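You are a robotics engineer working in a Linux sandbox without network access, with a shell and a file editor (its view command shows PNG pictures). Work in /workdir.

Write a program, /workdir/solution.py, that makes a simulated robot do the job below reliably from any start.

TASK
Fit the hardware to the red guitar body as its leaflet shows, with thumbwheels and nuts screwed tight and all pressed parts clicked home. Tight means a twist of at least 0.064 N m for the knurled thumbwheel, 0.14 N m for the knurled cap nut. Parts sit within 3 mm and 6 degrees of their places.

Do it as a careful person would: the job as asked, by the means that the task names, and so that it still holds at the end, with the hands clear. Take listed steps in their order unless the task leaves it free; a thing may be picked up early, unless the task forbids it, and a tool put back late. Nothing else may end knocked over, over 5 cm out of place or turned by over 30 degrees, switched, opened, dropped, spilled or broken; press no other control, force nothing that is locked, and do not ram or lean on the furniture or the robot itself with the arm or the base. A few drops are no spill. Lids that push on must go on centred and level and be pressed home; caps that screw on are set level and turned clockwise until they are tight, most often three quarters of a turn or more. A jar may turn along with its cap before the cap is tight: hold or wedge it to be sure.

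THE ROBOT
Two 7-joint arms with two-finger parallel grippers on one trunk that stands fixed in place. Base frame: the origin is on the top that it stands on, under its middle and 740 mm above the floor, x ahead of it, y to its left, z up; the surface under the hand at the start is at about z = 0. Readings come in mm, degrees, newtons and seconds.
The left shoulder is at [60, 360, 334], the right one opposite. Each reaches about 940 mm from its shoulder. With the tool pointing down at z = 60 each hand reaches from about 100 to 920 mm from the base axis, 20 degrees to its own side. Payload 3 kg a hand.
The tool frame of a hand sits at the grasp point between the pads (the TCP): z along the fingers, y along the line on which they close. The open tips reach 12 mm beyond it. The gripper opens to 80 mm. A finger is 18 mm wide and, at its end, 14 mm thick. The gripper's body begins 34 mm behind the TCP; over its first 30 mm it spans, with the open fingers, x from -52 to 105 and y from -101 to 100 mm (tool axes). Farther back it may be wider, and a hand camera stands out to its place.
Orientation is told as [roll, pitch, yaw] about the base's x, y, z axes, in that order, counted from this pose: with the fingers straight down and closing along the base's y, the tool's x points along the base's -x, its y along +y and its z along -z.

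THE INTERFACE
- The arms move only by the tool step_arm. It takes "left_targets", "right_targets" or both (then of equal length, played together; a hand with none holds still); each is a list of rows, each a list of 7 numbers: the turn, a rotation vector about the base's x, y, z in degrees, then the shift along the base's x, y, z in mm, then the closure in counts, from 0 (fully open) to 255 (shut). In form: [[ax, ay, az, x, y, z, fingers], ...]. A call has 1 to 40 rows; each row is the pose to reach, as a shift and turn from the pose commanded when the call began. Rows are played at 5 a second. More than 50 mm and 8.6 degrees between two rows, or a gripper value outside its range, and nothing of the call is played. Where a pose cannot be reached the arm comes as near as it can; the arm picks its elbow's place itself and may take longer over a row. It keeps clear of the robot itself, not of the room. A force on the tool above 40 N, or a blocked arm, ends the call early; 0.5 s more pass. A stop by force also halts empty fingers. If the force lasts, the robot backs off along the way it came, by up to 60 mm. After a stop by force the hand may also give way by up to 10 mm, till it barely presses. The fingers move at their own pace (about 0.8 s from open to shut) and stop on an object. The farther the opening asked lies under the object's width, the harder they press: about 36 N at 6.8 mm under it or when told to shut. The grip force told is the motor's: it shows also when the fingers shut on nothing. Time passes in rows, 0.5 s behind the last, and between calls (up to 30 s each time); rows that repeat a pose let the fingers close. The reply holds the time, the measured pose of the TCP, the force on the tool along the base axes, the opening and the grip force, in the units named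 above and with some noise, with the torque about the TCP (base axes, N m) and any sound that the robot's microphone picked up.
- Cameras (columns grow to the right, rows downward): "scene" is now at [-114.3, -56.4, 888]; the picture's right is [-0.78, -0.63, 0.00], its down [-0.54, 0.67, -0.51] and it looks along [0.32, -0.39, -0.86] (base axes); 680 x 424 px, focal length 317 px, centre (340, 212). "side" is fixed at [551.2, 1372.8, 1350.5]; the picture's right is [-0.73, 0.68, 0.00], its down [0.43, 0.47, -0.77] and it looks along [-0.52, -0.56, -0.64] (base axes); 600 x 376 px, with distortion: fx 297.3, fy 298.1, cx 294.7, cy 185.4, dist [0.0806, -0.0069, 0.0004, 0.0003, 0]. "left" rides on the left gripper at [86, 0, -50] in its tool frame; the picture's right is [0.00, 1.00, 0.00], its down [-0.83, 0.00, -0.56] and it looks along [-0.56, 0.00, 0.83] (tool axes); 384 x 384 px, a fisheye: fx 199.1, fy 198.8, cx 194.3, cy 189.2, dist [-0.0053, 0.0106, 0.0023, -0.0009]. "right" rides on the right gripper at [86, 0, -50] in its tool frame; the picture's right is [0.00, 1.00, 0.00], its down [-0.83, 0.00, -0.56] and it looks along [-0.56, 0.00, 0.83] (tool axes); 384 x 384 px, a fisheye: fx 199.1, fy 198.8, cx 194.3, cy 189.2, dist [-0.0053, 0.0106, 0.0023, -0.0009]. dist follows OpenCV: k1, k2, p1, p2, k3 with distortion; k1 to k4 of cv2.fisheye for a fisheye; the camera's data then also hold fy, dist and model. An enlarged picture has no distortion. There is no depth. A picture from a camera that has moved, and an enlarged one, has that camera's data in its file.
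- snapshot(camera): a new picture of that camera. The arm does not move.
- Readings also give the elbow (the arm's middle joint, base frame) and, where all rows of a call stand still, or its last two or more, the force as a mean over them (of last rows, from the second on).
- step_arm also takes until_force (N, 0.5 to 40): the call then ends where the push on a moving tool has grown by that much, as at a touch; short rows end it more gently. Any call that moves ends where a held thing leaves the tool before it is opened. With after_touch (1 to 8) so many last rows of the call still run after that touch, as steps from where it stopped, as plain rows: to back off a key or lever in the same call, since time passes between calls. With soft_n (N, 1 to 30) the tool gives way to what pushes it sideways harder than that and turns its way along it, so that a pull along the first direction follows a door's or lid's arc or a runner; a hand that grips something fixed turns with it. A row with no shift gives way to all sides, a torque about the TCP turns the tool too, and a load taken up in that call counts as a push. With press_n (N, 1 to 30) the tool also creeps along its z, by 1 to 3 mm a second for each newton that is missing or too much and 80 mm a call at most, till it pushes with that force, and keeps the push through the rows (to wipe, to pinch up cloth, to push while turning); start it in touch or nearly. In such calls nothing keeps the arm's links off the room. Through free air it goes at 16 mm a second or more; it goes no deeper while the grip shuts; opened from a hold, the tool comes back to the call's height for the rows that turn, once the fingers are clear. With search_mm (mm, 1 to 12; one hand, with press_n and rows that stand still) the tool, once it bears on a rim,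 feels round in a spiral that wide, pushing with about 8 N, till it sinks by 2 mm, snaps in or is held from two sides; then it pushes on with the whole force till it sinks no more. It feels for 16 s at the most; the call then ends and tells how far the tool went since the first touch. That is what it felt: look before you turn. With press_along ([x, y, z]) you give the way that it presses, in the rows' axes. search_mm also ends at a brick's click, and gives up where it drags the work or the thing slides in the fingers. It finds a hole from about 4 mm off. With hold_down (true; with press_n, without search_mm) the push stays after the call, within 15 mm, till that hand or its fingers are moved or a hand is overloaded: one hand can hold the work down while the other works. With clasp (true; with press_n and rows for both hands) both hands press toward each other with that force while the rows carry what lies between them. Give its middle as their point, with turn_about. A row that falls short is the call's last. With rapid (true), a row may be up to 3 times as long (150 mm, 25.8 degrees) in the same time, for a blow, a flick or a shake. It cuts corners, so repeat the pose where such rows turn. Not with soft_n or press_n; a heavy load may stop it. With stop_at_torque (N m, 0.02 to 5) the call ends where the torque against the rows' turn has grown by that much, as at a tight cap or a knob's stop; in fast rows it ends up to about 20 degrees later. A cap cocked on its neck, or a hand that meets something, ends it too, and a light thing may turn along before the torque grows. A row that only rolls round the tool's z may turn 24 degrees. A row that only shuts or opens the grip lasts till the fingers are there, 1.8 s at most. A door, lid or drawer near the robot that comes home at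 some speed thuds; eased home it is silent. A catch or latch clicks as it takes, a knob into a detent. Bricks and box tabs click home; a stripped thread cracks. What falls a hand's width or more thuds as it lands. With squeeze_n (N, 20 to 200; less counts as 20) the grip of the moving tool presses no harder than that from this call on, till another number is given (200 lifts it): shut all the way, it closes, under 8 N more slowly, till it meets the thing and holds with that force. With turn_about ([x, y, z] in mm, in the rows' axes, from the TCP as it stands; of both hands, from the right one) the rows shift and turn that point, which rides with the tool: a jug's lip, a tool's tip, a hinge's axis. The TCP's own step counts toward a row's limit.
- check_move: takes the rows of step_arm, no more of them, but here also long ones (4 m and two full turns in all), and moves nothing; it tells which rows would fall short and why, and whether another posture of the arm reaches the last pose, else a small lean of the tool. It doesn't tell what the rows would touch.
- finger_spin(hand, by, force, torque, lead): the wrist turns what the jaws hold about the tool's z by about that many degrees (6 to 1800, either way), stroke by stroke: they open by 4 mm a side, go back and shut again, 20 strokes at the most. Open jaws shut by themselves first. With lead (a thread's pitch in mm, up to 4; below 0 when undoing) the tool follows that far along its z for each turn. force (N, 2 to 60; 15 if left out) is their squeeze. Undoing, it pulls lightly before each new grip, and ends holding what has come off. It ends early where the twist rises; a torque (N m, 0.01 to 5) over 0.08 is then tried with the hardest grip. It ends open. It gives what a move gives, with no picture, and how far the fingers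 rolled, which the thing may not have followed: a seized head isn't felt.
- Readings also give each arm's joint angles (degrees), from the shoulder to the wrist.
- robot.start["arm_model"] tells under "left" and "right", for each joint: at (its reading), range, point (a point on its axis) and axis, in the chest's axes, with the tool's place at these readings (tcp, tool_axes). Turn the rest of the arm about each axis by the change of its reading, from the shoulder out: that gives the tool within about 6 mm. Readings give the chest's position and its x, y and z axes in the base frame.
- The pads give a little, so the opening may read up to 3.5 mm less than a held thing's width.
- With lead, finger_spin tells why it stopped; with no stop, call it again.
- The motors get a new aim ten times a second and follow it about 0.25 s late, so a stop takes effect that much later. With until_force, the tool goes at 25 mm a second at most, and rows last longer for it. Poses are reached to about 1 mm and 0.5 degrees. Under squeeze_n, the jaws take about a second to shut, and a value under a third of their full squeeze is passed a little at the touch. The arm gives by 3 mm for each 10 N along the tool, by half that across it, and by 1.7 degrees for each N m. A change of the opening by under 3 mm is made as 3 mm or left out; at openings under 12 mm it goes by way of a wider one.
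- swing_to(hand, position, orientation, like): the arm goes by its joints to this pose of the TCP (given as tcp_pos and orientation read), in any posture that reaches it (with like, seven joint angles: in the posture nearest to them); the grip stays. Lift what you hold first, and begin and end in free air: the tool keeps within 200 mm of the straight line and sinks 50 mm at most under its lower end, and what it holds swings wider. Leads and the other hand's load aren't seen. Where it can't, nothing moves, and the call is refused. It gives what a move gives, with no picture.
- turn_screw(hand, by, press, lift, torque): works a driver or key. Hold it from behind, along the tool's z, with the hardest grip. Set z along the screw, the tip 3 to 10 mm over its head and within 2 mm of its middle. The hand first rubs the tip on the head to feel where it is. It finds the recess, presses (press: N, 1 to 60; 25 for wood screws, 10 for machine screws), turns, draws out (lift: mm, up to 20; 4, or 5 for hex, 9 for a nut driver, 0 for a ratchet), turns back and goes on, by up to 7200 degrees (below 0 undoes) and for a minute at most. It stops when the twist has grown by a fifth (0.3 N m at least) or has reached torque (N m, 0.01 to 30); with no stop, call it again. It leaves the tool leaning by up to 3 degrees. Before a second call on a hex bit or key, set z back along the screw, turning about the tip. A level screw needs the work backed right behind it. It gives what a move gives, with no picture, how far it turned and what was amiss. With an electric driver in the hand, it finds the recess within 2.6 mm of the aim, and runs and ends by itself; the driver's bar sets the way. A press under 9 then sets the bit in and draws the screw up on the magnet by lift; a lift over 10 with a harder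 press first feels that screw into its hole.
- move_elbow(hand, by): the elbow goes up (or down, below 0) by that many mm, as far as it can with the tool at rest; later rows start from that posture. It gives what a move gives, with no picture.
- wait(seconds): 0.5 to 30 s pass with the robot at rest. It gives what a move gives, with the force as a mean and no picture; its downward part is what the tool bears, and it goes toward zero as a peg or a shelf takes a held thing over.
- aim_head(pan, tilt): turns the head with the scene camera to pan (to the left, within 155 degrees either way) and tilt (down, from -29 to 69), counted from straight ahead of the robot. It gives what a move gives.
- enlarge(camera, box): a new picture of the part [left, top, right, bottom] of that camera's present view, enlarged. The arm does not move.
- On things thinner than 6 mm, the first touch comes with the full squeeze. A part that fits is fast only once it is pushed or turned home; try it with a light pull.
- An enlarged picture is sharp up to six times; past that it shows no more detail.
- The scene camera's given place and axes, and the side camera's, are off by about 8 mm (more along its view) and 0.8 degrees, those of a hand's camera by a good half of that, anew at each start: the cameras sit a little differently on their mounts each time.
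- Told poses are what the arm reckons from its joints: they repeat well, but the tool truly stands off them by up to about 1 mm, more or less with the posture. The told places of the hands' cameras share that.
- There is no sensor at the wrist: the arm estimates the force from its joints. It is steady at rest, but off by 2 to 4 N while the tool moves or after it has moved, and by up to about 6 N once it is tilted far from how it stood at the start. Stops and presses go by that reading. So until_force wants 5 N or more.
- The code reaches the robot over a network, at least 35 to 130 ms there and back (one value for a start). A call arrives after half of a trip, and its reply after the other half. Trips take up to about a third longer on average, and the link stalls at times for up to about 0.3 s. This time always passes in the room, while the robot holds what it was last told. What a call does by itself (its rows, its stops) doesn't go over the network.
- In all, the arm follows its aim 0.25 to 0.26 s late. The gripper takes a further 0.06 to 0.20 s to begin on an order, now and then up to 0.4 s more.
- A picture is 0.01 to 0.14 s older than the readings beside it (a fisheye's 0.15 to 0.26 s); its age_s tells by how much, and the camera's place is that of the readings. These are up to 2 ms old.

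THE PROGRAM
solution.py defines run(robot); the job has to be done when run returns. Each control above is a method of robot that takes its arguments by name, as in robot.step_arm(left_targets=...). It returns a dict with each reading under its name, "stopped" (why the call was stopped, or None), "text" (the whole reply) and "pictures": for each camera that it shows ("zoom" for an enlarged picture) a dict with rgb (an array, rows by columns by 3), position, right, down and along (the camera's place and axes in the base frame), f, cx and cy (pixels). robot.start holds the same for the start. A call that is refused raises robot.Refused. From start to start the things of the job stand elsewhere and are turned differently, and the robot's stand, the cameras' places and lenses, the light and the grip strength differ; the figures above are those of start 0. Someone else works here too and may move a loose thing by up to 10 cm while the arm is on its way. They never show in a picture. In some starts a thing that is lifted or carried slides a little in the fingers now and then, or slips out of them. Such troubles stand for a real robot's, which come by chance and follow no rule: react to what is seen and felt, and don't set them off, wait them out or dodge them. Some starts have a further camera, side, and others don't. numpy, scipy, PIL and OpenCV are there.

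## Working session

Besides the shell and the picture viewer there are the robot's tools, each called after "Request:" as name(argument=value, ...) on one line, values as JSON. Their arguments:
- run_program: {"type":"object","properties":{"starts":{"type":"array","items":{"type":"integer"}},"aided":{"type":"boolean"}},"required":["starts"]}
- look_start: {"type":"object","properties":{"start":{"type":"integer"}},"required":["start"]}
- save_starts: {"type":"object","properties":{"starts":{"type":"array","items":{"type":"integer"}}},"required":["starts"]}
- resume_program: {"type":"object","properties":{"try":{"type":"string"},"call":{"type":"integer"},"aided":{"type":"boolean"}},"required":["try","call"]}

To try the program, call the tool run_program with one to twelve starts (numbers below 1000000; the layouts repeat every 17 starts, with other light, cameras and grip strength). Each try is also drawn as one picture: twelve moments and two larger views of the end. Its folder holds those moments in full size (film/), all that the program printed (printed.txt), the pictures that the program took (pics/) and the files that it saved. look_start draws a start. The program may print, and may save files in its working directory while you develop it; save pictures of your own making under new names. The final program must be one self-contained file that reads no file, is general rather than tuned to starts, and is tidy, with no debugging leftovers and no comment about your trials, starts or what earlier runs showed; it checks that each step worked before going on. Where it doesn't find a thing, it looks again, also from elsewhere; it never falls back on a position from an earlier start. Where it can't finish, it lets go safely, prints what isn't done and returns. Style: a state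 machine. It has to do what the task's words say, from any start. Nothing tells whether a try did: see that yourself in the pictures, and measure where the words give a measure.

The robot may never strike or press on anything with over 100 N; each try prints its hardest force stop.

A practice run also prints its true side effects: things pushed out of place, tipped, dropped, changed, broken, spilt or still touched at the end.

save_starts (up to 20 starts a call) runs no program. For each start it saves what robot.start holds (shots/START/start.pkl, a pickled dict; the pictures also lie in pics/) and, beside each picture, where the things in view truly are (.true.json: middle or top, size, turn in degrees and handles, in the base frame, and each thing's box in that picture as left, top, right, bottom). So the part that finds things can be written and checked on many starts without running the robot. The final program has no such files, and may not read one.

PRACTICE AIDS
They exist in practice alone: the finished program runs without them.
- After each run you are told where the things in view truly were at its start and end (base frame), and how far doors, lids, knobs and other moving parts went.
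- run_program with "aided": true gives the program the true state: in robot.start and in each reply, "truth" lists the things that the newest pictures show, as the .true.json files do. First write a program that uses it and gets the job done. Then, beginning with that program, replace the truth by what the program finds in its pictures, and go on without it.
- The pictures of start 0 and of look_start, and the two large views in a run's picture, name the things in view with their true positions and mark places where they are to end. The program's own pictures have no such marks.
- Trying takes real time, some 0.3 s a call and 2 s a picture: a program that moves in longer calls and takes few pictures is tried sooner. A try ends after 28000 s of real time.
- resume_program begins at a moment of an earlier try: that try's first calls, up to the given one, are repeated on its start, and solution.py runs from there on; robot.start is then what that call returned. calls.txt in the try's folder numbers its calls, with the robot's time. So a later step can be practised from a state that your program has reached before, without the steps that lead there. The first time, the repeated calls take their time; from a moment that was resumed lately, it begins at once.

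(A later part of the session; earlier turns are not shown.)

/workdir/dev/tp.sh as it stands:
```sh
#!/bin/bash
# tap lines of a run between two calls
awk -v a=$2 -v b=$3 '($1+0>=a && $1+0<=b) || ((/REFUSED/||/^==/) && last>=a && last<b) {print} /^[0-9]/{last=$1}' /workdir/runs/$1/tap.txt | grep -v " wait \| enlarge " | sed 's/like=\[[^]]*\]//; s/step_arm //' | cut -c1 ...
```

```bash
cd /workdir; bash dev/sl.sh 041_start514 041_start516 041_start526 041_start510 041_start530 041_start534 | grep -v "^ *$" | sed 's/<<Traceback.*//' | cut -c1-1200; ls runs/041_start529/o09[89]*.jpg runs/041_start529/o1*.jpg
```

```text
===== 041_start514
 SURVEY@26
120/176s SIGHT@120 black pickup [146 -233 0] left c190 relay tilt8 SET_DOWN@172 <<SET_DOWN (black pickup): it has slipped out of the fingers>> RECOVER@175 SEEK@176 <<     leads #113/185>> <<     leads #110/188>> <<     leads #88/192 [ 146. -228.    0.]0.96>> INSPECT@192 <<The black pickup lies tipped by 5 degrees.>> <<INSPECTED black pickup [ 147. -227.   12.] yaw-95 lie5 -> CHOOSE |>>
205/293s black pickup [147 -227 0] right c-33 relay tilt48 SET_DOWN@227 INSPECT@236 <<INSPECTED black pickup [159. -26.  10.] yaw-60 lie0 -> CHOOSE |>>
  rel 256/366s gold pickup [45 -222 0] left c234 relay tilt14 ;297/432s SIGHT@297 SEEK@298 <<     leads #67/307>> <<     leads #64/310>> INSPECT@310 <<INSPECTED toggle switch [ 108. -520.   18.] yaw86 lie0 -> CHOOSE |>>
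  rel 323/465s toggle switch [108 -520 0] right c213 relay tilt40 ;354/512s SIGHT@354 knob [452 -407 0] right c935 drag[13 6 -0] tilt13 NUDGE@371 INSPECT@382 <<INSPECTED knob [ 463. -406.    9.] yaw-169 lie0 -> CHOOSE |>>
404/599s tailpiece [211 -763 0] right c69 wield tilt52 @435[464 -405][16 37] c180 tilt23 @450[479 -368][-0 44] c244 tilt20 @467[479 -320][0 36] c211 tilt25 @486[478 -284][0 48] c234 tilt30 @505[471 -238][18 52] c142 tilt13 SET_DOWN@521
532/840s SIGHT@532 knob [499 -193 0] right c125 relay tilt32 <<LOCATE (knob): it is not where it was>> RECOVER@546 SEEK@548 <<     leads #94/554 [370. -77.  20.]0.25 [434. -70.  16.]0.28 [448. -77.  16.]0.23 [ 368. -121.   11.]0.19 [ 460. -161.   16.]0.38 [ 377. -161.   20.]0.14 [ 438.>> <<     leads #99/559 [ 630. -276.   90.]0.00 [ 499. -201.    0.]0.82 [ 480. -168.   16.]0.31>> INSPECT@559 <<INSPECTED knob [ 501. -194.   12.] yaw-153 lie0 -> CHOOSE |>>
  rel 579/907s knob [501 -194 3] right c156 relay tilt25 ;613/960s tailpiece [219 -746 0] right c52 square tilt0 REL:h-0.6 <<The tailpiece is not home yet (+5.4 mm, 0.04).>> PRESS@657 <<The tailpiece is not home yet (+6.7 mm, 0.61).>> PRESS@675 OK (+6.7 mm, 0.65).
696/1058s thumbwheel [171 -614 0] right c164 square tilt0 <<LOCATE (thumbwheel): it is not where it was>> RECOVER@706 SEEK@708 <<     leads #58/715 [  63. -592.    7.]0.95 [ 164. -616.    0.]0.37>> INSPECT@715 <<INSPECTED thumbwheel [  63. -592.   10.] yaw0 lie0 -> SEEK |>> SEEK@729 <<     leads #67/733>> INSPECT@733 <<INSPECTED thumbwheel [ 171. -615.    4.] yaw95 lie0 -> CHOOSE |>>
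751/1135s thumbwheel [171 -615 0] right c160 square tilt0 REL:h4.0 SCR: 
===== 041_start516
 SURVEY@31
  rel 119/164s tailpiece [670 -635 0] right c157 relay tilt14 ;  rel 154/210s bridge [238 -522 0] right c188 relay tilt32 ;191/258s SIGHT@191 tailpiece [270 -17 0] right c38 wield tilt52 @218[404 -102][-0 16] c531 tilt3 @236[403 -102][-7 13] c598 tilt18 SET_DOWN@249
  rel 260/393s cap nut [398 -89 0] right c139 relay tilt6 ;292/435s SIGHT@292 tailpiece [310 23 0] right c63 wield tilt52 @322[502 -261][2 9] c590 tilt13 SET_DOWN@335
345/542s SIGHT@345 tailpiece [290 43 0] right c71 wield tilt52 @375[502 -256][16 1] c933 tilt36 @394[502 -256][13 10] c750 tilt23 SET_DOWN@405
416/676s SIGHT@416 tailpiece [310 23 0] right c127 wield tilt48 @449[502 -255][13 11] c881 tilt21 @469[504 -252][13 12] c742 tilt28 @493[504 -249][-2 -9] c749 tilt29 SET_DOWN@507
517/857s SIGHT@517 cap nut [501 -252 0] right c891 drag[5 -3 0] tilt8 NUDGE@529 INSPECT@541 <<INSPECTED cap nut [ 506. -254.    7.] yaw-139 lie0 -> CHOOSE |>>
559/927s tailpiece [310 23 0] right c206 wield tilt38 @591[506 -254][14 15] c554 tilt28 @610[507 -246][16 22] c420 tilt35 @632[523 -226][-1 43] c263 tilt18 @652[519 -185][0 41] c267 tilt23 @670[525 -148][-1 40] c217 tilt26 @687[536 -116][-7 29] c216 tilt5 @704[536 -93][-3 35] c191 tilt2 @717[535 -61][2 37] c139 tilt1 SET_DOWN@728
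  rel 737/1239s cap nut [537 -29 0] right c49 relay tilt15 ;  rel 766/1273s black pickup [106 -115 0] right c191 relay tilt25 ;802/1317s SIGHT@802 gold pickup [160 -240 0] left c182 relay tilt4 <<PICK (gold pickup): the hand did not get down to it>> RECOVER@852 SEEK@854 <<     leads #77/864 [ 162. -229.    0.]0.11>> <<     leads #80/867>> INSPECT@867 <<The gold pickup lies tipped by 3 degrees.>> <<INSPECTED gold pickup [ 161. -240.   11.] yaw-78 lie3 -> CHOOSE |>>
881/1422s gold pickup [161 -240 0] right c-20 relay tilt35 SET_DOWN@903 INSPECT@913 <<INSPECTED gold pickup [ 230. -637.   10.] yaw-90 lie0 -> CHOOSE |>>
928/1481s SIGHT@928 control panel [79 -590 0] right c172 relay tilt14 SET_DOWN@958 <<SET_DOWN (control panel): the swing was stopped: the arm was blocked (hand on something outside)>> RECOVER@959 SET_DOWN@960 <<SET_DOWN (control panel): the swing was stopped: the arm was blocked (hand on something outside)>> RECOVER@961 SET_DOWN@962 INSPECT@977 <<INSPECTED control panel [ 591. -597.   15.] yaw-30 lie0 -> CHOOSE |>>
  rel 997/1576s knob [656 -527 0] right c287 relay tilt25 ;  ok 1035/1637s tailpiece  (-0.2 mm, 0.95).;1087/1692s thumbwheel [370 -522 0] right c31 square tilt0 REL:h3.2 SCR: 
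===== 041_start526
 SURVEY@31
  rel 122/176s thumbwheel [316 -916 0] right c149 relay tilt24 ;160/226s SIGHT@160 bridge [125 -589 0] right c213 relay tilt34 <<LOCATE (bridge): it is not where it was>> RECOVER@173 SEEK@175 <<     leads #69/179 [ 107. -521.    0.]0.95>> INSPECT@179 <<The bridge lies tipped by 5 degrees.>> <<INSPECTED bridge [ 107. -522.    8.] yaw41 lie5 -> CHOOSE |>>
192/266s bridge [107 -522 0] right c264 relay tilt36 SET_DOWN@210 INSPECT@223 <<INSPECTED bridge [270. -98.   7.] yaw-90 lie0 -> CHOOSE |>>
  rel 237/336s battery [231 -262 0] right c162 relay tilt32 ;271/387s SIGHT@271 black pickup [209 -410 0] left c278 relay tilt3 <<LOCATE (black pickup): the move fell short: out of reach>> RECOVER@308 SEEK@310 <<     leads #82/320>> <<     leads #119/323 [ 355. -371.   34.]0.02>> INSPECT@323 <<INSPECTED black pickup [ 209. -410.   10.] yaw-101 lie0 -> CHOOSE |>>
336/488s tailpiece [155 -778 0] right c124 wield tilt52 @367[208 -410][7 50] c353 tilt25 @386[211 -364][6 44] c282 tilt39 @406[218 -323][10 76] c274 tilt40 SET_DOWN@423
  rel 434/705s black pickup [233 -252 0] right c156 relay tilt37 ;  ok 466/748s tailpiece  (+0.3 mm, 0.88).;515/804s thumbwheel [286 -739 0] right c42 square tilt0 REL:h2.6 SCR: 
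===== 041_start510
 SURVEY@31
  rel 122/170s thumbwheel [592 -741 0] right c61 relay tilt1 ;161/220s SIGHT@161 bridge [194 -528 0] right c263 relay tilt10 SET_DOWN@188 <<SET_DOWN (bridge): something lies where it was to go>> RECOVER@195 SET_DOWN@196 <<SET_DOWN (bridge): it has turned by 43 degrees in the fingers>> RECOVER@200 SET_DOWN@200 INSPECT@211 <<INSPECTED bridge [ 307. -817.    7.] yaw180 lie0 -> CHOOSE |>>
  rel 226/314s cap nut [422 -278 0] right c46 relay tilt1 ;  rel 256/359s battery [189 -374 0] left c364 relay tilt9 ;311/440s SIGHT@311 SEEK@312 <<     leads #39/321>> <<     leads #42/324 [ 255. -935.    0.]0.01>> INSPECT@324 <<INSPECTED control panel [ 287. -892.   15.] yaw-11 lie0 -> CHOOSE |>>
  rel 340/479s control panel [287 -892 0] right c56 relay tilt2 ;370/527s tailpiece [150 -675 0] right c71 square tilt0 <<LOCATE (tailpiece): it is not where it was>> RECOVER@378 SEEK@380 <<     leads #63/384 [ 150. -599.    0.]0.86>> INSPECT@384 <<INSPECTED tailpiece [ 155. -596.    6.] yaw40 lie0 -> CHOOSE |>>
  rel 402/570s tailpiece [155 -596 0] right c148 relay tilt24 ;  ok 432/608s tailpiece  (+0.1 mm, 0.91).;474/653s thumbwheel [295 -751 0] right c43 square tilt0 REL:h2.8 SCR: 
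===== 041_start530
 SURVEY@31
120/172s SIGHT@120 tailpiece [156 -601 0] right c151 wield tilt38 @157[501 -565][-32 -35] c120 tilt2 SET_DOWN@173
  rel 183/282s thumbwheel [472 -599 0] right c74 relay tilt14 ;  rel 214/326s cap nut [437 -179 0] right c77 relay tilt5 ;250/372s SIGHT@250 tailpiece [110 -697 0] right c107 wield tilt52 @287[184 -397][6 -54] c365 tilt42 @307[191 -448][7 -49] c281 tilt43 @323[197 -494][10 -67] c209 tilt27 SET_DOWN@336
  rel 347/582s battery [207 -558 0] right c105 relay tilt25 ;  rel 382/625s black pickup [200 -203 0] right c151 relay tilt31 ;  rel 416/666s knob [341 -806 0] right c71 relay tilt12 ;  ok 453/718s tailpiece  (+0.1 mm, 0.98).;504/770s thumbwheel [408 -628 0] right c33 square tilt0 REL:h3.3 SCR: 
===== 041_start534
 SURVEY@32
  rel 120/180s thumbwheel [657 -646 0] right c152 relay tilt1 ;  rel 161/237s tailpiece [126 -620 0] right c145 relay tilt0 ;205/328s tailpiece [130 -697 0] right c89 wield tilt52 @232[197 -422][-15 -61] c240 tilt40 SET_DOWN@243
  rel 253/447s bridge [179 -475 0] right c340 relay tilt49 ;  rel 285/496s cap nut [509 -165 0] right c59 relay tilt6 ;  rel 320/539s black pickup [166 -208 0] right c235 relay tilt25 ;  rel 355/584s toggle switch [678 -762 0] right c134 relay tilt28 ;  rel 394/634s knob [463 -575 0] right c109 relay tilt2 ;  rel 426/679s knob [327 -581 0] right c60 relay tilt3 ;  ok 461/724s tailpiece  (+0.2 mm, 0.96).;502/772s thumbwheel [185 -776 0] right c50 square tilt0 REL:h3.4 SCR: 
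runs/041_start529/o0984_look_closer.jpg
runs/041_start529/o0987_look_closer.jpg
runs/041_start529/o0999_see_held.jpg
runs/041_start529/o1008_see_held.jpg
runs/041_start529/o1014_see_held.jpg
runs/041_start529/o1020_see_held.jpg
runs/041_start529/o1026_see_held.jpg
runs/041_start529/o1063_look_closer.jpg
runs/041_start529/o1066_look_closer.jpg
runs/041_start529/o1073_see_held.jpg
runs/041_start529/o1080_see_held.jpg
runs/041_start529/o1086_see_held.jpg
runs/041_start529/o1092_see_held.jpg
runs/041_start529/o1097_see_held.jpg
runs/041_start529/o1136_look_closer.jpg
runs/041_start529/o1139_look_closer.jpg
runs/041_start529/o1151_see_held.jpg
runs/041_start529/o1157_see_held.jpg
runs/041_start529/o1158_see_guitar.jpg
```

```bash
cd /workdir; python3 - <<'E'
import cv2,numpy as np
fs=['runs/041_start529/o%s.jpg'%n for n in('0999_see_held','1008_see_held','1014_see_held','1073_see_held','1151_see_held','1157_see_held')]+['runs/041_start514/o%s.jpg'%n for n in('0771_see_held','0781_see_held','0640_see_guitar','0656_check','0674_check','0692_check')]
im=[cv2.resize(cv2.imread(f),(400,400)) for f in fs]
cv2.imwrite('pics/g1.png',np.vstack([np.hstack(im[i:i+4]) for i in(0,4,8)]))
E
awk '/\[613 /,/\[696 /' runs/041_start514/log.txt | cut -c1-140; cat runs/041_start514/printed.txt | tail -30 | cut -c1-300
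```

```text
  [613 960s cpu160] CHOOSE 
  [613 960s cpu160] LOCATE tailpiece at [ 219. -746.    0.] right c52 square tilt0 q[-41.   4. -26. 153.   5.  23. -71.]
      #621 look_closer d [-0.09 -0.33  0.   -0.   -0.   -0.18] 1.17
      #624 look_closer d [-0.06 -0.02  0.31 -0.   -0.   -0.01] 1.05
  [624 976s cpu160] PICK 
      #633 see_held d [ 0.71 -0.55  1.84  0.2   0.5   0.45] 1.13
  [634 987s cpu160] CARRY 
  [636 990s cpu161] INSERT 
      #639 see_held d [ 0.24 -0.08 -0.23  0.03 -0.11 -0.01] 0.87
      #640 see_guitar d [-0.14 -0.45  0.43 -0.01  0.01 -0.02] 0.06
  [649 1006s cpu161] RELEASE h-0.6 snapped=False
  [651 1008s cpu161] CHECK 
      #655 see_guitar d [ 0.1   0.2   0.3   0.01 -0.    0.05] 0.05
      #656 check d [ 0.01  0.14 -0.58 -0.5   0.28 -0.03] 0.04
The tailpiece is not home yet (+5.4 mm, 0.04).
  [657 1013s cpu161] PRESS 
  [669 1029s cpu162] CHECK 
      #673 see_guitar d [-0.7  -0.31 -0.43 -0.   -0.    0.03] 0.19
      #674 check d [-0.24  0.26 -1.33 -2.32 -0.91  0.19] 0.61
The tailpiece is not home yet (+6.7 mm, 0.61).
  [675 1034s cpu162] PRESS 
  [687 1049s cpu163] CHECK 
      #691 see_guitar d [-0.94 -0.19 -0.6  -0.    0.    0.03] 0.19
      #692 check d [-0.29  0.23 -1.34 -2.2  -0.85  0.41] 0.65
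Step 2: the tailpiece is fitted (+6.7 mm, 0.65).
  [693 1055s cpu164] REVIEW 
  [696 1058s cpu164] CHOOSE 
done 1/20, setbacks 3, 1191 s, real 1651, cpu 170
```

View /workdir/pics/g1.png

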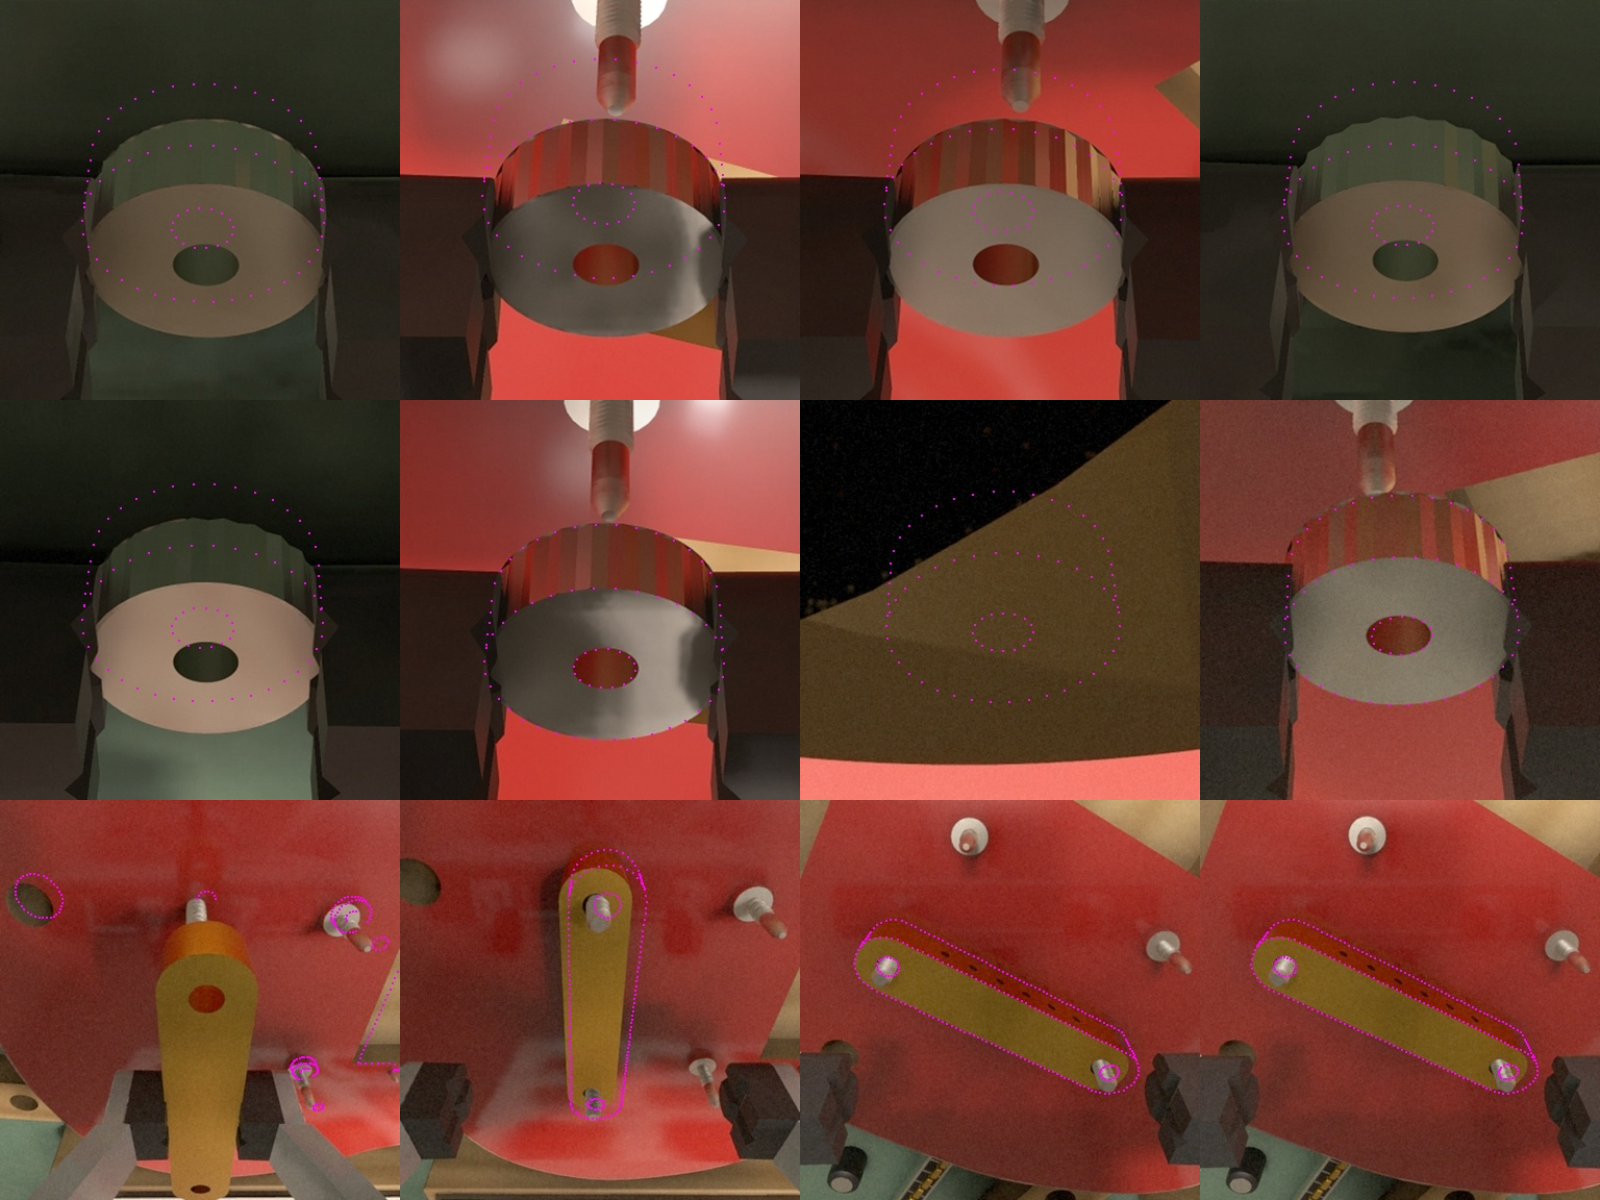

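```bash
cd /workdir; bash dev/tp.sh 041_start529 984 1000 | cut -c1-220; bash dev/tp.sh 041_start529 1157 1164 | cut -c1-220;  grep -n "WHEEL\b" src/25_parts.py | head; grep -h -A3 "PICK" runs/041_start*/log.txt | grep see_held | awk '{print $NF}' | awk '$1<0.3' | wc -l
```

```text
985 1506s right=3x[0.0, 0.0, -0.1, 0.1, 0.2, -67.0, 166.0] -> [629.9, -437.7, 49.4] F[0.5, 0.0, 0.4] gap28.0 q[-13, 32, 5, 121, -5, 28, -54] 
== PICK
988 1508s right=1x[0.0, -0.0, -0.1, 0.8, 0.1, -5.7, 166.0] -> [630.9, -437.0, 43.5] F[0.4, 0.6, 0.4] gap28.0 q[-13, 33, 5, 120, -5, 27, -54] 
990 1510s right=1x[-0.1, 0.1, 0.4, -0.3, 0.3, -0.1, 166.0] -> [630.9, -437.5, 43.5] F[0.6, 1.2, 0.5] gap28.0 q[-13, 33, 5, 120, -6, 27, -54] 
992 1512s right=1x[-0.1, 0.1, -0.1, -0.4, 0.3, 0.0, 166.0] -> [630.0, -437.2, 43.3] F[0.9, 1.3, 0.8] gap28.0 q[-13, 33, 5, 120, -6, 27, -54] 
994 1514s right=1x[-0.1, 0.1, -0.1, 0.5, -0.0, 0.2, 166.0] -> [630.3, -436.7, 43.2] F[0.6, 0.7, 0.8] gap28.0 q[-12, 33, 4, 120, -6, 27, -54] 
995 1516s right=3x[0.3, -0.3, -0.1, 0.2, -0.5, -29.7, 166.0] until_force=10 -> [630.9, -436.8, 14.1] F[0.1, -0.5, 0.6] gap28.0 q[-12, 37, 4, 119, -6, 24, -54] 
997 1518s right=1x[0, 0, 0, 0, 0, 0, 255] -> [630.8, -436.8, 14.0] F[0.0, -0.6, 0.6] gap19.9 q[-12, 37, 4, 119, -6, 24, -54] 
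1000 1521s right=7x[0.0, 0.0, 0.0, 0.0, 0.0, 103.9, 255.0] -> [630.3, -437.1, 117.7] F[1.5, -0.3, 0.7] gap19.9 q[-14, 23, 6, 122, -4, 35, -55] 
1159 1719s right=1x[-0.2, -0.0, 0.0, 0.4, -1.7, -9.8, 255.0] -> [417.9, -193.5, 86.1] F[1.3, 1.4, 0.4] gap18.5 q[12, 7, 12, 157, -5, 17, -72] 
1161 1721s right=16x[-0.2, -0.0, 0.0, -0.2, -0.1, -23.4, 255.0] until_force=9 -> [417.8, -193.8, 84.2] F[0.5, 1.2, 1.5] gap18.5 q[12, 7, 12, 157, -5, 16, -72] stopped in row 4: the force on the tool c
1162 1726s right=5x[0, 0, 0, 0, 0, 0, 255] press_n=8 search_mm=4 -> [416.8, -191.1, 70.0] F[0.9, 0.0, 0.9] gap18.5 q[13, 10, 10, 156, -8, 14, -70] the right tool went since the first touch: [-1.0, 2.5
== RELEASE
1164 1728s right=1x[0, 0, 0, 0, 0, 0, 163] -> [416.8, -191.2, 69.9] F[0.4, -0.2, 0.3] gap28.6 q[13, 10, 10, 156, -8, 14, -70] 
199:THUMBWHEEL = Kind("thumbwheel", STEEL, Shape([disc(0, 0, 21, 0, 7)], [disc(0, 0, 5.4, 7)]), 0,
273:            *(Seat(2, THUMBWHEEL, pose(x, -44, 3.2), 17.8, 3.3, torque=0.09) for x in (37, -37)),
31
```

```bash
cd /workdir; cat src/25_parts.py | sed -n 1,400p | grep -n -i -A12 "thumbwheel" | head -60; grep -n -A22 "^def best_pose\|^def fit_shape\|^def offsets\|^def surroundings\|^def agreement" src/*.py | cut -d- -f3- | head -150
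```

```text
199:THUMBWHEEL = Kind("thumbwheel", STEEL, Shape([disc(0, 0, 21, 0, 7)], [disc(0, 0, 5.4, 7)]), 0,
200-                  [Grip(21, 0, 0, 7, 1.5)], rolls=(90,), hidden=[disc(0, 0, 5.4, 0)])
201-BRIDGE = Kind("bridge", STEEL, Shape(
202-    [Block(0, 0, 88.4, 15.2, 7.6, 0, 11)] + [Block(10.4 * k, -0.7 * k, 8.5, 4, 0, 14.4, 14.5) for k in SADDLES],
203-    holes(74, 4.7, 11) + [patch(10.4 * k, 0, 9.2, 11.5, 11) for k in SADDLES]), 180,
204-    [Grip(15, 73, 0, 11, 2, 9), Grip(14.5, 50, -3.5, 3.5, frame=pose(z=7.2, roll=90))],
205-    crown=patch(0, 0, 82, 13, 11), rolls=(90, 180), hidden=holes(74, 4.7, 0))
206-CAP_NUT = Kind("cap nut", GOLD, Shape([disc(0, 0, 17.4, 0, 13.4)]), 0, [Grip(17.5, 0, 0, 13, 3)],
207-               crown=disc(0, 0, 10, 15.2), rolls=(90, 180), hidden=[disc(0, 0, 6.3, 0)], dome=[disc(0, 0, 14.2, 15.2)])
208-BATTERY = Kind("battery", NAVY, Shape([Block(-1.75, 0, 45, 26, 2, 0, 16.6)], [patch(13.35, 0, 10.8, 22.6, 17)]), 360,
209-               [Grip(26.5, 42, 0, 17, 11, 6), Grip(48.5, 25, 0, 17, frame=pose(yaw=90), pivot=True)],
210-               crown=patch(-2, 0, 43, 24, 17), rolls=(90, -90, 180))
211-BLACK_PICKUP, GOLD_PICKUP = pickup("black pickup", BLACK), pickup("gold pickup", GOLD)
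--
273:            *(Seat(2, THUMBWHEEL, pose(x, -44, 3.2), 17.8, 3.3, torque=0.09) for x in (37, -37)),
274-            Seat(3, BRIDGE, pose(0, -44, 10.2), 10.8),
275-            *(Seat(3, CAP_NUT, pose(x, -90, 13), 10.3, 6.4, torque=0.19) for x in (41, -41)),
276-            Seat(4, BATTERY, pose(-78, 78, -15.6, yaw=-90), 15.6, 5.3),
277-            Seat(4, BLACK_PICKUP, pose(0, 0, -11), 11),
278-            Seat(4, GOLD_PICKUP, pose(0, 88, -11), 11),
279-            Seat(5, PICKGUARD, pose(-78.3, 79.4, 5, yaw=90.55), 5, 1.8, press=(0, -13, 90, 44)),
280-            Seat(5, RING, pose(0, 0), 8.6, 5.8, press=(0, 0, 90, 74)),
281-            Seat(5, RING, pose(0, 88), 8.6, 5.8, press=(0, 0, 90, 74)),
282-            Seat(6, SWITCH, pose(88, 147, -14), 14, 1.5, press=middle),
283-            Seat(6, JACK, pose(-42, -142.8, -14), 14, 1.5, press=middle),
284-            Seat(6, PANEL, pose(-92, -66, -12, yaw=90), 12, 1.2, press=(0, 0, 90, 30)),
285-            Seat(7, SWITCH_CAP, pose(88, 147, 11), 12, 2, press=middle),
src/40_view.py:192:def agreement(view, shape, T):
    """How well the edges of a shape that should show are there: about 1 if all are clear."""
    (match,), (length,) = edge_match(view, T[None], *shape.edges(carry(inverse(T), view.eye)))
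    return match[length > 0].sum() / max((length > 0).sum(), 0.3 * len(match))


def evidence(views, shape, poses, expected=0.25):
    """For each of a stack of like poses, the length of the edges that the pictures bear out, less those that they lack."""
    middle, total = inverse(poses[len(poses) // 2]), 0
    for view in views:
        edges = shape.edges(carry(middle, view.eye))
        matches = (edge_match(view, poses[k:k + 200], *edges) for k in range(0, len(poses), 200))
        total += np.concatenate([dot(match - expected, length) for match, length in matches])
    return total


src/40_view.py:208:def offsets(**ranges):
    """A stack of small poses: a grid over the named coordinates."""
    return np.array([pose(**dict(zip(ranges, values))) for values in itertools.product(*ranges.values())])


@cache
src/40_view.py:214:def surroundings(turning):
    """The poses that a thing may have come to by a small mishap."""
    steps = np.arange(-14, 14.1)
    return offsets(x=steps, y=steps, yaw=np.arange(-10, 10.1, 2) if turning else [0])


src/40_view.py:220:def best_pose(views, shape, poses):
    return poses[np.argmax(evidence(views, shape, poses))]


src/40_view.py:224:def fit_shape(views, shape, start, frame, spread, reaches=(1.2, 0.7, 0.4)):
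    """Refines a shape's pose on the pictures' edges. `spread` is the expected shift and turn in the axes of `frame`."""
    spread, values = np.maximum(spread, 1e-3), np.zeros(6)

    def placed(values):
        return frame @ twist(values) @ inverse(frame) @ start

    def misses(values):
        T = placed(values)
        off = np.concatenate([dot(view.project(carry(T, points)) - pixels, across) / view.scale(T[:3, 3]) * weight
                              for view, points, pixels, across, weight in seen])
        return np.r_[np.sign(off) * reach / 2 * np.sqrt(np.log1p((2 * off / reach) ** 2)), 0.8 * values / spread]

    for reach in reaches:
        T, seen = placed(values), []
        for view in views:
            points, tangents = shape.edges(carry(inverse(T), view.eye))
            pixels, across, strength = view.find_edges(view.tones, carry(T, points), tangents @ T[:3, :3].T, reach)
            seen.append((view, points, pixels, across, np.sqrt(np.clip(strength / 0.25 - 0.15, 0, 1))))
        values = least_squares(misses, values, x_scale=spread, max_nfev=12).x
    return placed(values)
```

```bash
cd /workdir; python3 - <<'E'
import re,glob,collections
for d in sorted(glob.glob('runs/041_start*')+glob.glob('runs/037_start*')):
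    out=[];kind=None;st=None;mode=None
    for l in open(d+'/log.txt'):
        m=re.match(r'  \[(\d+) .*?\] (\w+) ?(.*)',l)
        if m:
            st=m[2]
            if st=='LOCATE': kind=m[3].split(' at ')[0].split()[-1][:5]; sq='square' in m[3]
        m=re.match(r' +#(\d+) see_held d \[(.*)\] (\S+)',l)
        if m and st=='PICK' and sq:
            v=[float(x) for x in m[2].split()]
            out.append('%s(%.1f,%.1f)%s'%(kind,v[0],v[2],m[3]))
    print(d[5:],' '.join(out))
E
cat dev/st.py; sed -n 1,60p dev/tap.py
```

```text
037_start204 tailp(-0.1,0.1)1.16 thumb(0.0,-0.1)1.09 thumb(-0.0,-0.3)1.13 bridg(-0.0,-0.1)0.72 nut(-0.1,-0.4)0.70 nut(-0.1,-0.1)0.87 batte(0.0,-0.1)0.91 picku(-0.1,-0.6)0.94 picku(0.3,-0.2)0.94 pickg(0.2,0.7)1.00 ring(-0.2,0.3)1.23 ring(-0.1,0.3)1.21 ring(-0.0,0.3)1.23 switc(0.0,0.7)0.61 jack(0.1,0.8)0.74 jack(0.0,0.2)0.12 jack(-0.1,-0.5)0.12 jack(-0.0,0.1)0.10 jack(-0.1,-1.1)0.00 panel(0.1,0.7)0.69 cap(-0.0,-0.0)0.47 knob(-0.1,0.2)0.65 knob(-0.1,0.0)0.70 knob(-0.1,-0.0)0.79 knob(-0.2,-0.0)0.72
037_start205 tailp(0.3,-0.2)1.16 tailp(0.1,-0.2)1.15 tailp(-0.2,-0.2)1.15 thumb(-0.1,-0.6)1.09 thumb(-0.0,-0.4)0.09 bridg(-0.5,-0.3)0.70 nut(-0.1,-0.2)0.80 nut(-0.1,-0.0)1.04 batte(0.1,-0.2)0.90 picku(-0.1,-0.8)0.81 picku(-0.2,-1.0)0.78 pickg(0.0,0.5)1.03 ring(-0.2,-0.1)1.26 ring(0.1,-0.0)1.22 switc(-0.1,0.6)0.54 jack(-0.1,0.5)0.72 panel(-0.4,0.2)0.68 cap(-0.0,0.1)0.44 knob(0.0,-0.1)0.69 knob(-0.1,-0.1)0.70 knob(-0.1,-0.2)0.63 knob(-0.1,0.3)0.72
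037_start206 thumb(-0.0,-0.2)1.02 thumb(-0.0,0.2)0.95 nut(-0.1,0.2)0.82 nut(0.1,1.6)0.35 nut(-0.1,-0.2)0.76 nut(-0.0,1.0)0.65 nut(-0.1,0.8)0.54 nut(-0.0,1.1)0.71 nut(-0.0,1.2)0.85 nut(0.0,0.6)0.11
037_start207 tailp(-0.3,-0.2)1.23 thumb(-0.0,-0.3)1.08 thumb(-0.1,-0.2)1.10 bridg(-0.1,-0.1)0.74 nut(-0.1,-0.2)0.77 nut(0.0,0.3)0.14 nut(0.1,1.2)0.30 nut(-0.0,-0.4)0.14 nut(-0.1,-0.2)0.73 nut(0.1,1.4)0.24 batte(0.1,0.2)0.89 picku(0.2,-0.6)0.84 picku(-0.1,-0.7)0.80 pickg(-0.1,0.4)1.13 ring(0.2,0.2)1.28 ring(0.0,-0.0)1.26 ring(-0.3,0.0)1.26 switc(-0.1,0.6)0.64 jack(-0.2,0.2)0.67 panel(-0.6,0.6)0.65 cap(-0.0,0.5)0.59 knob(-0.0,0.2)0.73
037_start208 tailp(-0.4,-0.1)1.15 thumb(0.0,0.3)1.12 thumb(0.0,0.3)0.11 bridg(0.0,0.2)0.70 nut(-0.1,0.0)0.76 nut(-0.1,-0.2)0.87 batte(-0.0,-0.1)0.81 batte(0.0,0.5)0.80 picku(0.5,-0.1)0.84 picku(-0.1,-0.4)0.87 pickg(-0.1,0.4)1.07 ring(0.1,0.3)1.21 ring(0.3,0.6)1.23 switc(0.0,0.9)0.49 jack(-0.1,0.4)0.70 panel(0.2,0.6)0.72 panel(0.2,0.8)0.71 cap(-0.0,0.1)0.41 knob(-0.0,0.2)0.76 knob(0.0,0.1)0.77 knob(0.0,0.4)0.79 knob(-0.0,0.5)0.78
037_start209 tailp(-0.1,0.2)1.20 thumb(0.0,0.5)1.11 thumb(0.0,0.3)1.19 bridg(-0.0,0.4)0.72 nut(-0.0,0.2)0.71 nut(-0.1,0.3)0.97 batte(0.0,-0.2)0.81 picku(0.3,-0.3)0.84 picku(0.1,-0.1)0.83 pickg(0.0,0.6)1.00 ring(-0.5,0.7)1.22 ring(-0.3,0.6)1.21 switc(0.0,0.8)0.64 jack(0.0,0.7)0.73 panel(-0.0,0.9)0.72 cap(-0.1,0.1)0.37 knob(-0.1,0.1)0.72 knob(-0.0,0.1)0.83 knob(-0.1,0.3)0.66 knob(-0.1,0.4)0.64
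037_start210 tailp(-0.1,0.1)1.09 thumb(0.0,0.2)1.09 thumb(0.0,0.2)1.12 bridg(-0.1,-0.2)0.64 nut(-0.1,-0.3)0.68 batte(0.0,-0.3)0.80 picku(-0.2,-0.9)0.81 picku(0.2,-0.1)0.82 pickg(-0.0,0.6)1.05 ring(-0.5,0.3)1.18 ring(-0.3,0.5)1.15 switc(-0.0,0.6)0.55 jack(-0.2,-0.1)0.72 panel(-0.1,0.9)0.72 cap(-0.0,0.1)0.41 knob(-0.1,0.2)0.75 knob(-0.0,-0.1)0.02
037_start211 tailp(-0.0,0.2)1.21 thumb(0.1,0.4)1.05 thumb(0.0,0.3)1.04 thumb(0.0,0.2)1.01 thumb(0.0,0.1)1.10 bridg(-0.1,0.4)0.73 nut(-0.1,0.2)0.79 nut(-0.1,-0.2)0.77 batte(0.0,0.3)0.88 batte(-0.1,0.6)0.75 picku(-0.1,-0.7)0.78 picku(-0.3,-0.4)0.86 pickg(0.0,0.2)1.09 ring(-0.2,0.4)1.29 ring(-0.4,0.1)1.22 ring(0.1,0.3)1.28 switc(0.2,1.5)0.55 panel(0.4,0.7)0.71 cap(-0.0,0.3)0.46
037_start215 tailp(0.2,-0.3)1.15 thumb(-0.0,-0.2)0.70 thumb(0.0,0.5)1.02 bridg(-0.1,0.1)0.75 nut(-0.1,0.0)0.80 nut(-0.1,0.1)0.76 batte(0.1,-0.2)0.99 picku(0.1,-0.8)0.81 picku(0.2,-0.8)0.93 pickg(-0.2,0.1)1.11 ring(0.1,-0.1)1.18 ring(-0.1,-0.1)1.20 switc(-0.1,0.5)0.57 jack(0.0,0.3)0.66 panel(0.1,0.5)0.75 cap(-0.0,0.1)0.35 knob(-0.0,-0.0)0.65 knob(-0.0,0.1)-0.06 knob(0.0,-0.2)0.66 knob(-0.1,-0.0)0.61
037_start216 tailp(-0.1,-0.2)1.18 thumb(0.0,-0.0)1.04 thumb(0.0,-0.2)1.04 bridg(-0.6,-0.2)0.70 nut(-0.1,0.3)0.87 nut(-0.1,0.0)0.76 batte(0.1,-0.4)0.93 picku(0.0,-0.4)0.79 picku(0.1,-0.6)0.86 pickg(-0.0,0.0)1.07 ring(-0.1,-0.3)1.23 ring(-0.1,-0.2)1.20 switc(-0.1,0.4)0.56 jack(-0.1,0.1)0.63 panel(0.2,0.8)0.66 cap(-0.0,-0.2)0.54 knob(-0.1,-0.1)0.76 knob(-0.1,0.0)0.75 knob(-0.1,-0.3)0.74 knob(-0.1,-0.0)0.57
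037_start217 tailp(-0.1,0.4)1.16 tailp(-0.1,0.1)1.19 thumb(-0.0,0.1)1.04 thumb(-0.0,0.0)1.07 bridg(-0.1,0.2)0.74 bridg(-0.2,0.6)0.09 nut(-0.1,0.1)0.94 nut(-0.1,-0.1)0.69 batte(0.2,-0.1)0.85 picku(0.1,-0.4)0.79 picku(-0.1,-0.8)0.80 pickg(0.1,0.6)1.02 ring(-0.2,0.7)1.25 ring(-0.1,0.4)1.25 ring(-0.2,0.6)1.26
037_start220 thumb(0.0,0.2)1.09 thumb(-0.1,-0.1)1.11 bridg(-0.0,0.3)0.72 nut(-0.1,0.3)0.81 nut(-0.1,0.2)0.98
041_start510 tailp(-0.1,0.5)1.11 thumb(-0.0,0.3)0.96
041_start514 tailp(0.7,1.8)1.13 thumb(-0.0,-0.2)0.01
041_start516 tailp(-0.3,-0.0)1.10 thumb(0.0,0.6)1.20
041_start519 tailp(-0.0,0.1)1.14 thumb(-0.0,0.0)1.07
041_start525 tailp(0.3,1.1)1.16 thumb(0.1,0.7)1.00 thumb(0.0,0.7)0.98
041_start526 tailp(0.0,0.4)1.09 thumb(0.1,0.7)1.10
041_start529 tailp(0.2,0.7)0.50 thumb(-0.1,-0.6)0.02 thumb(-0.1,-0.6)-0.02 thumb(-0.1,-0.6)-0.00
041_start530 tailp(-0.1,-0.1)1.19 thumb(0.0,-0.2)0.86
041_start534 tailp(-0.1,0.1)1.16 thumb(-0.0,-0.1)1.15
041_start535 tailp(-0.0,0.1)1.13 thumb(0.1,0.6)1.20
041_start537 tailp(-0.3,-0.2)1.06 thumb(-0.0,-0.1)1.10
041_start541 tailp(-0.1,-0.5)1.16 thumb(-0.0,-0.1)1.04
# load a saved state of a run as a Job with a stand-in robot
import sys,pickle,glob,re
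sys.path.insert(0,'/workdir/dev')
from sol import *
import sol
np.set_printoptions(suppress=True,linewidth=200,precision=2)
class R: pass
def load(run,n):
    fs=sorted(glob.glob('/workdir/runs/%s/s[0-9]*.pkl'%run)); f=[f for f in fs if int(f[-8:-4])<=n][-1]
    d=pickle.load(open(f,'rb')); N=int(re.search(r'start(\d+)',run).group(1))
    r=R(); r.start=pickle.load(open('/workdir/shots/%d/start.pkl'%(N%17),'rb')); job=Job(r)
    room=d['room']; job.room=room; job.seats=d['seats']; job.chores=d['chores']; job.part=d['part']; job.strikes=d['strikes']; job.surveys=d['surveys']
    kinds={k.name:k for k in vars(sol).values() if isinstance(k,Kind)}
    room.__dict__.setdefault('decoys',[])
    for p in room.parts+job.seats+job.chores+[job.part]*bool(job.part)+room.decoys:
        if isinstance(p.kind,Tipped): p.kind.upright=kinds[p.kind.name]
        else: p.kind=kinds[p.kind.name]
    fresh=leaflet()
    for f,o in zip(fresh,job.seats): f.done=o.done
    job.seats=fresh
    for a,e,c in zip(job.arms,d['errors'],d['cal']):
        a.room=room; a.error=e; a.calibrated=c; a.rest=np.array(Arm.PARKED[a.side],float); a.reply=dict(r.start); a.reply[a.side+'_joint angles']=a.rest
    return job
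# wraps the robot: logs calls, keeps every picture with the truth beside it
import pickle,time,re,numpy as np
def short(v):
    if isinstance(v,list) and v and isinstance(v[0],list): return '%dx%s'%(len(v),np.round(v[-1],1).tolist())
    return str(np.round(v,1).tolist()) if isinstance(v,(list,float)) else str(v)
class Tap:
    def __init__(s,robot,keep=True):
        s.r=robot; s.start=robot.start; s.Refused=robot.Refused; s.log=[]; s.tag=''; s.last=robot.start; s.f=open('tap.txt','w',buffering=1); s.n=0; s.keep=keep; s.truth=None
    def __getattr__(s,name):
        f=getattr(s.r,name)
        def call(**k):
            a=' '.join('%s=%s'%(x.replace('_targets',''),short(y)) for x,y in k.items() if x not in('position','orientation','hand'))
            side=k.get('hand') or k.get('camera') or ('left' if 'left_targets' in k else 'right')
            try: r=f(**k)
            except s.r.Refused as e: s.f.write('   REFUSED %s %s: %s\n'%(name,a,e)); raise
            s.n+=1
            if name=='enlarge': s.truth=r.get('truth')
            if 'clock' in r and 'right_tcp_pos' in r:
                s.last=r; txt=' / '.join(l for l in r['text'].split('\n') if not re.match(r'(left|right)[_ ]|chest|clock|head pan|stops so far',l))
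                s.f.write('%d %.0fs %s %s -> %s F%s gap%s q%s %s\n'%(s.n,r['clock'],name,a,r[side+'_tcp_pos'],r[side+'_ft_force'],r[side+'_finger_gap'],np.round(r[side+'_joint angles']).astype(int).tolist(),re.sub(r'; the commanded.*| \((right|left) hand\)','',txt)[:240]))
            else: s.f.write('%d %s %s %s\n'%(s.n,name,a,r['text'][:300].replace('\n',' / ') if name=='check_move' else ''))
            if name in('enlarge','snapshot') and s.keep:
                s.log.append(dict(tag=s.tag,side=k['camera'],pic=list(r['pictures'].values())[0],truth=r.get('truth'),st={a:b for a,b in s.last.items() if a not in('pictures','arm_model','truth')}))
            return r
        return call
    def save(s,**extra): pickle.dump(dict(log=s.log,**extra),open('D.pkl','wb'))
```

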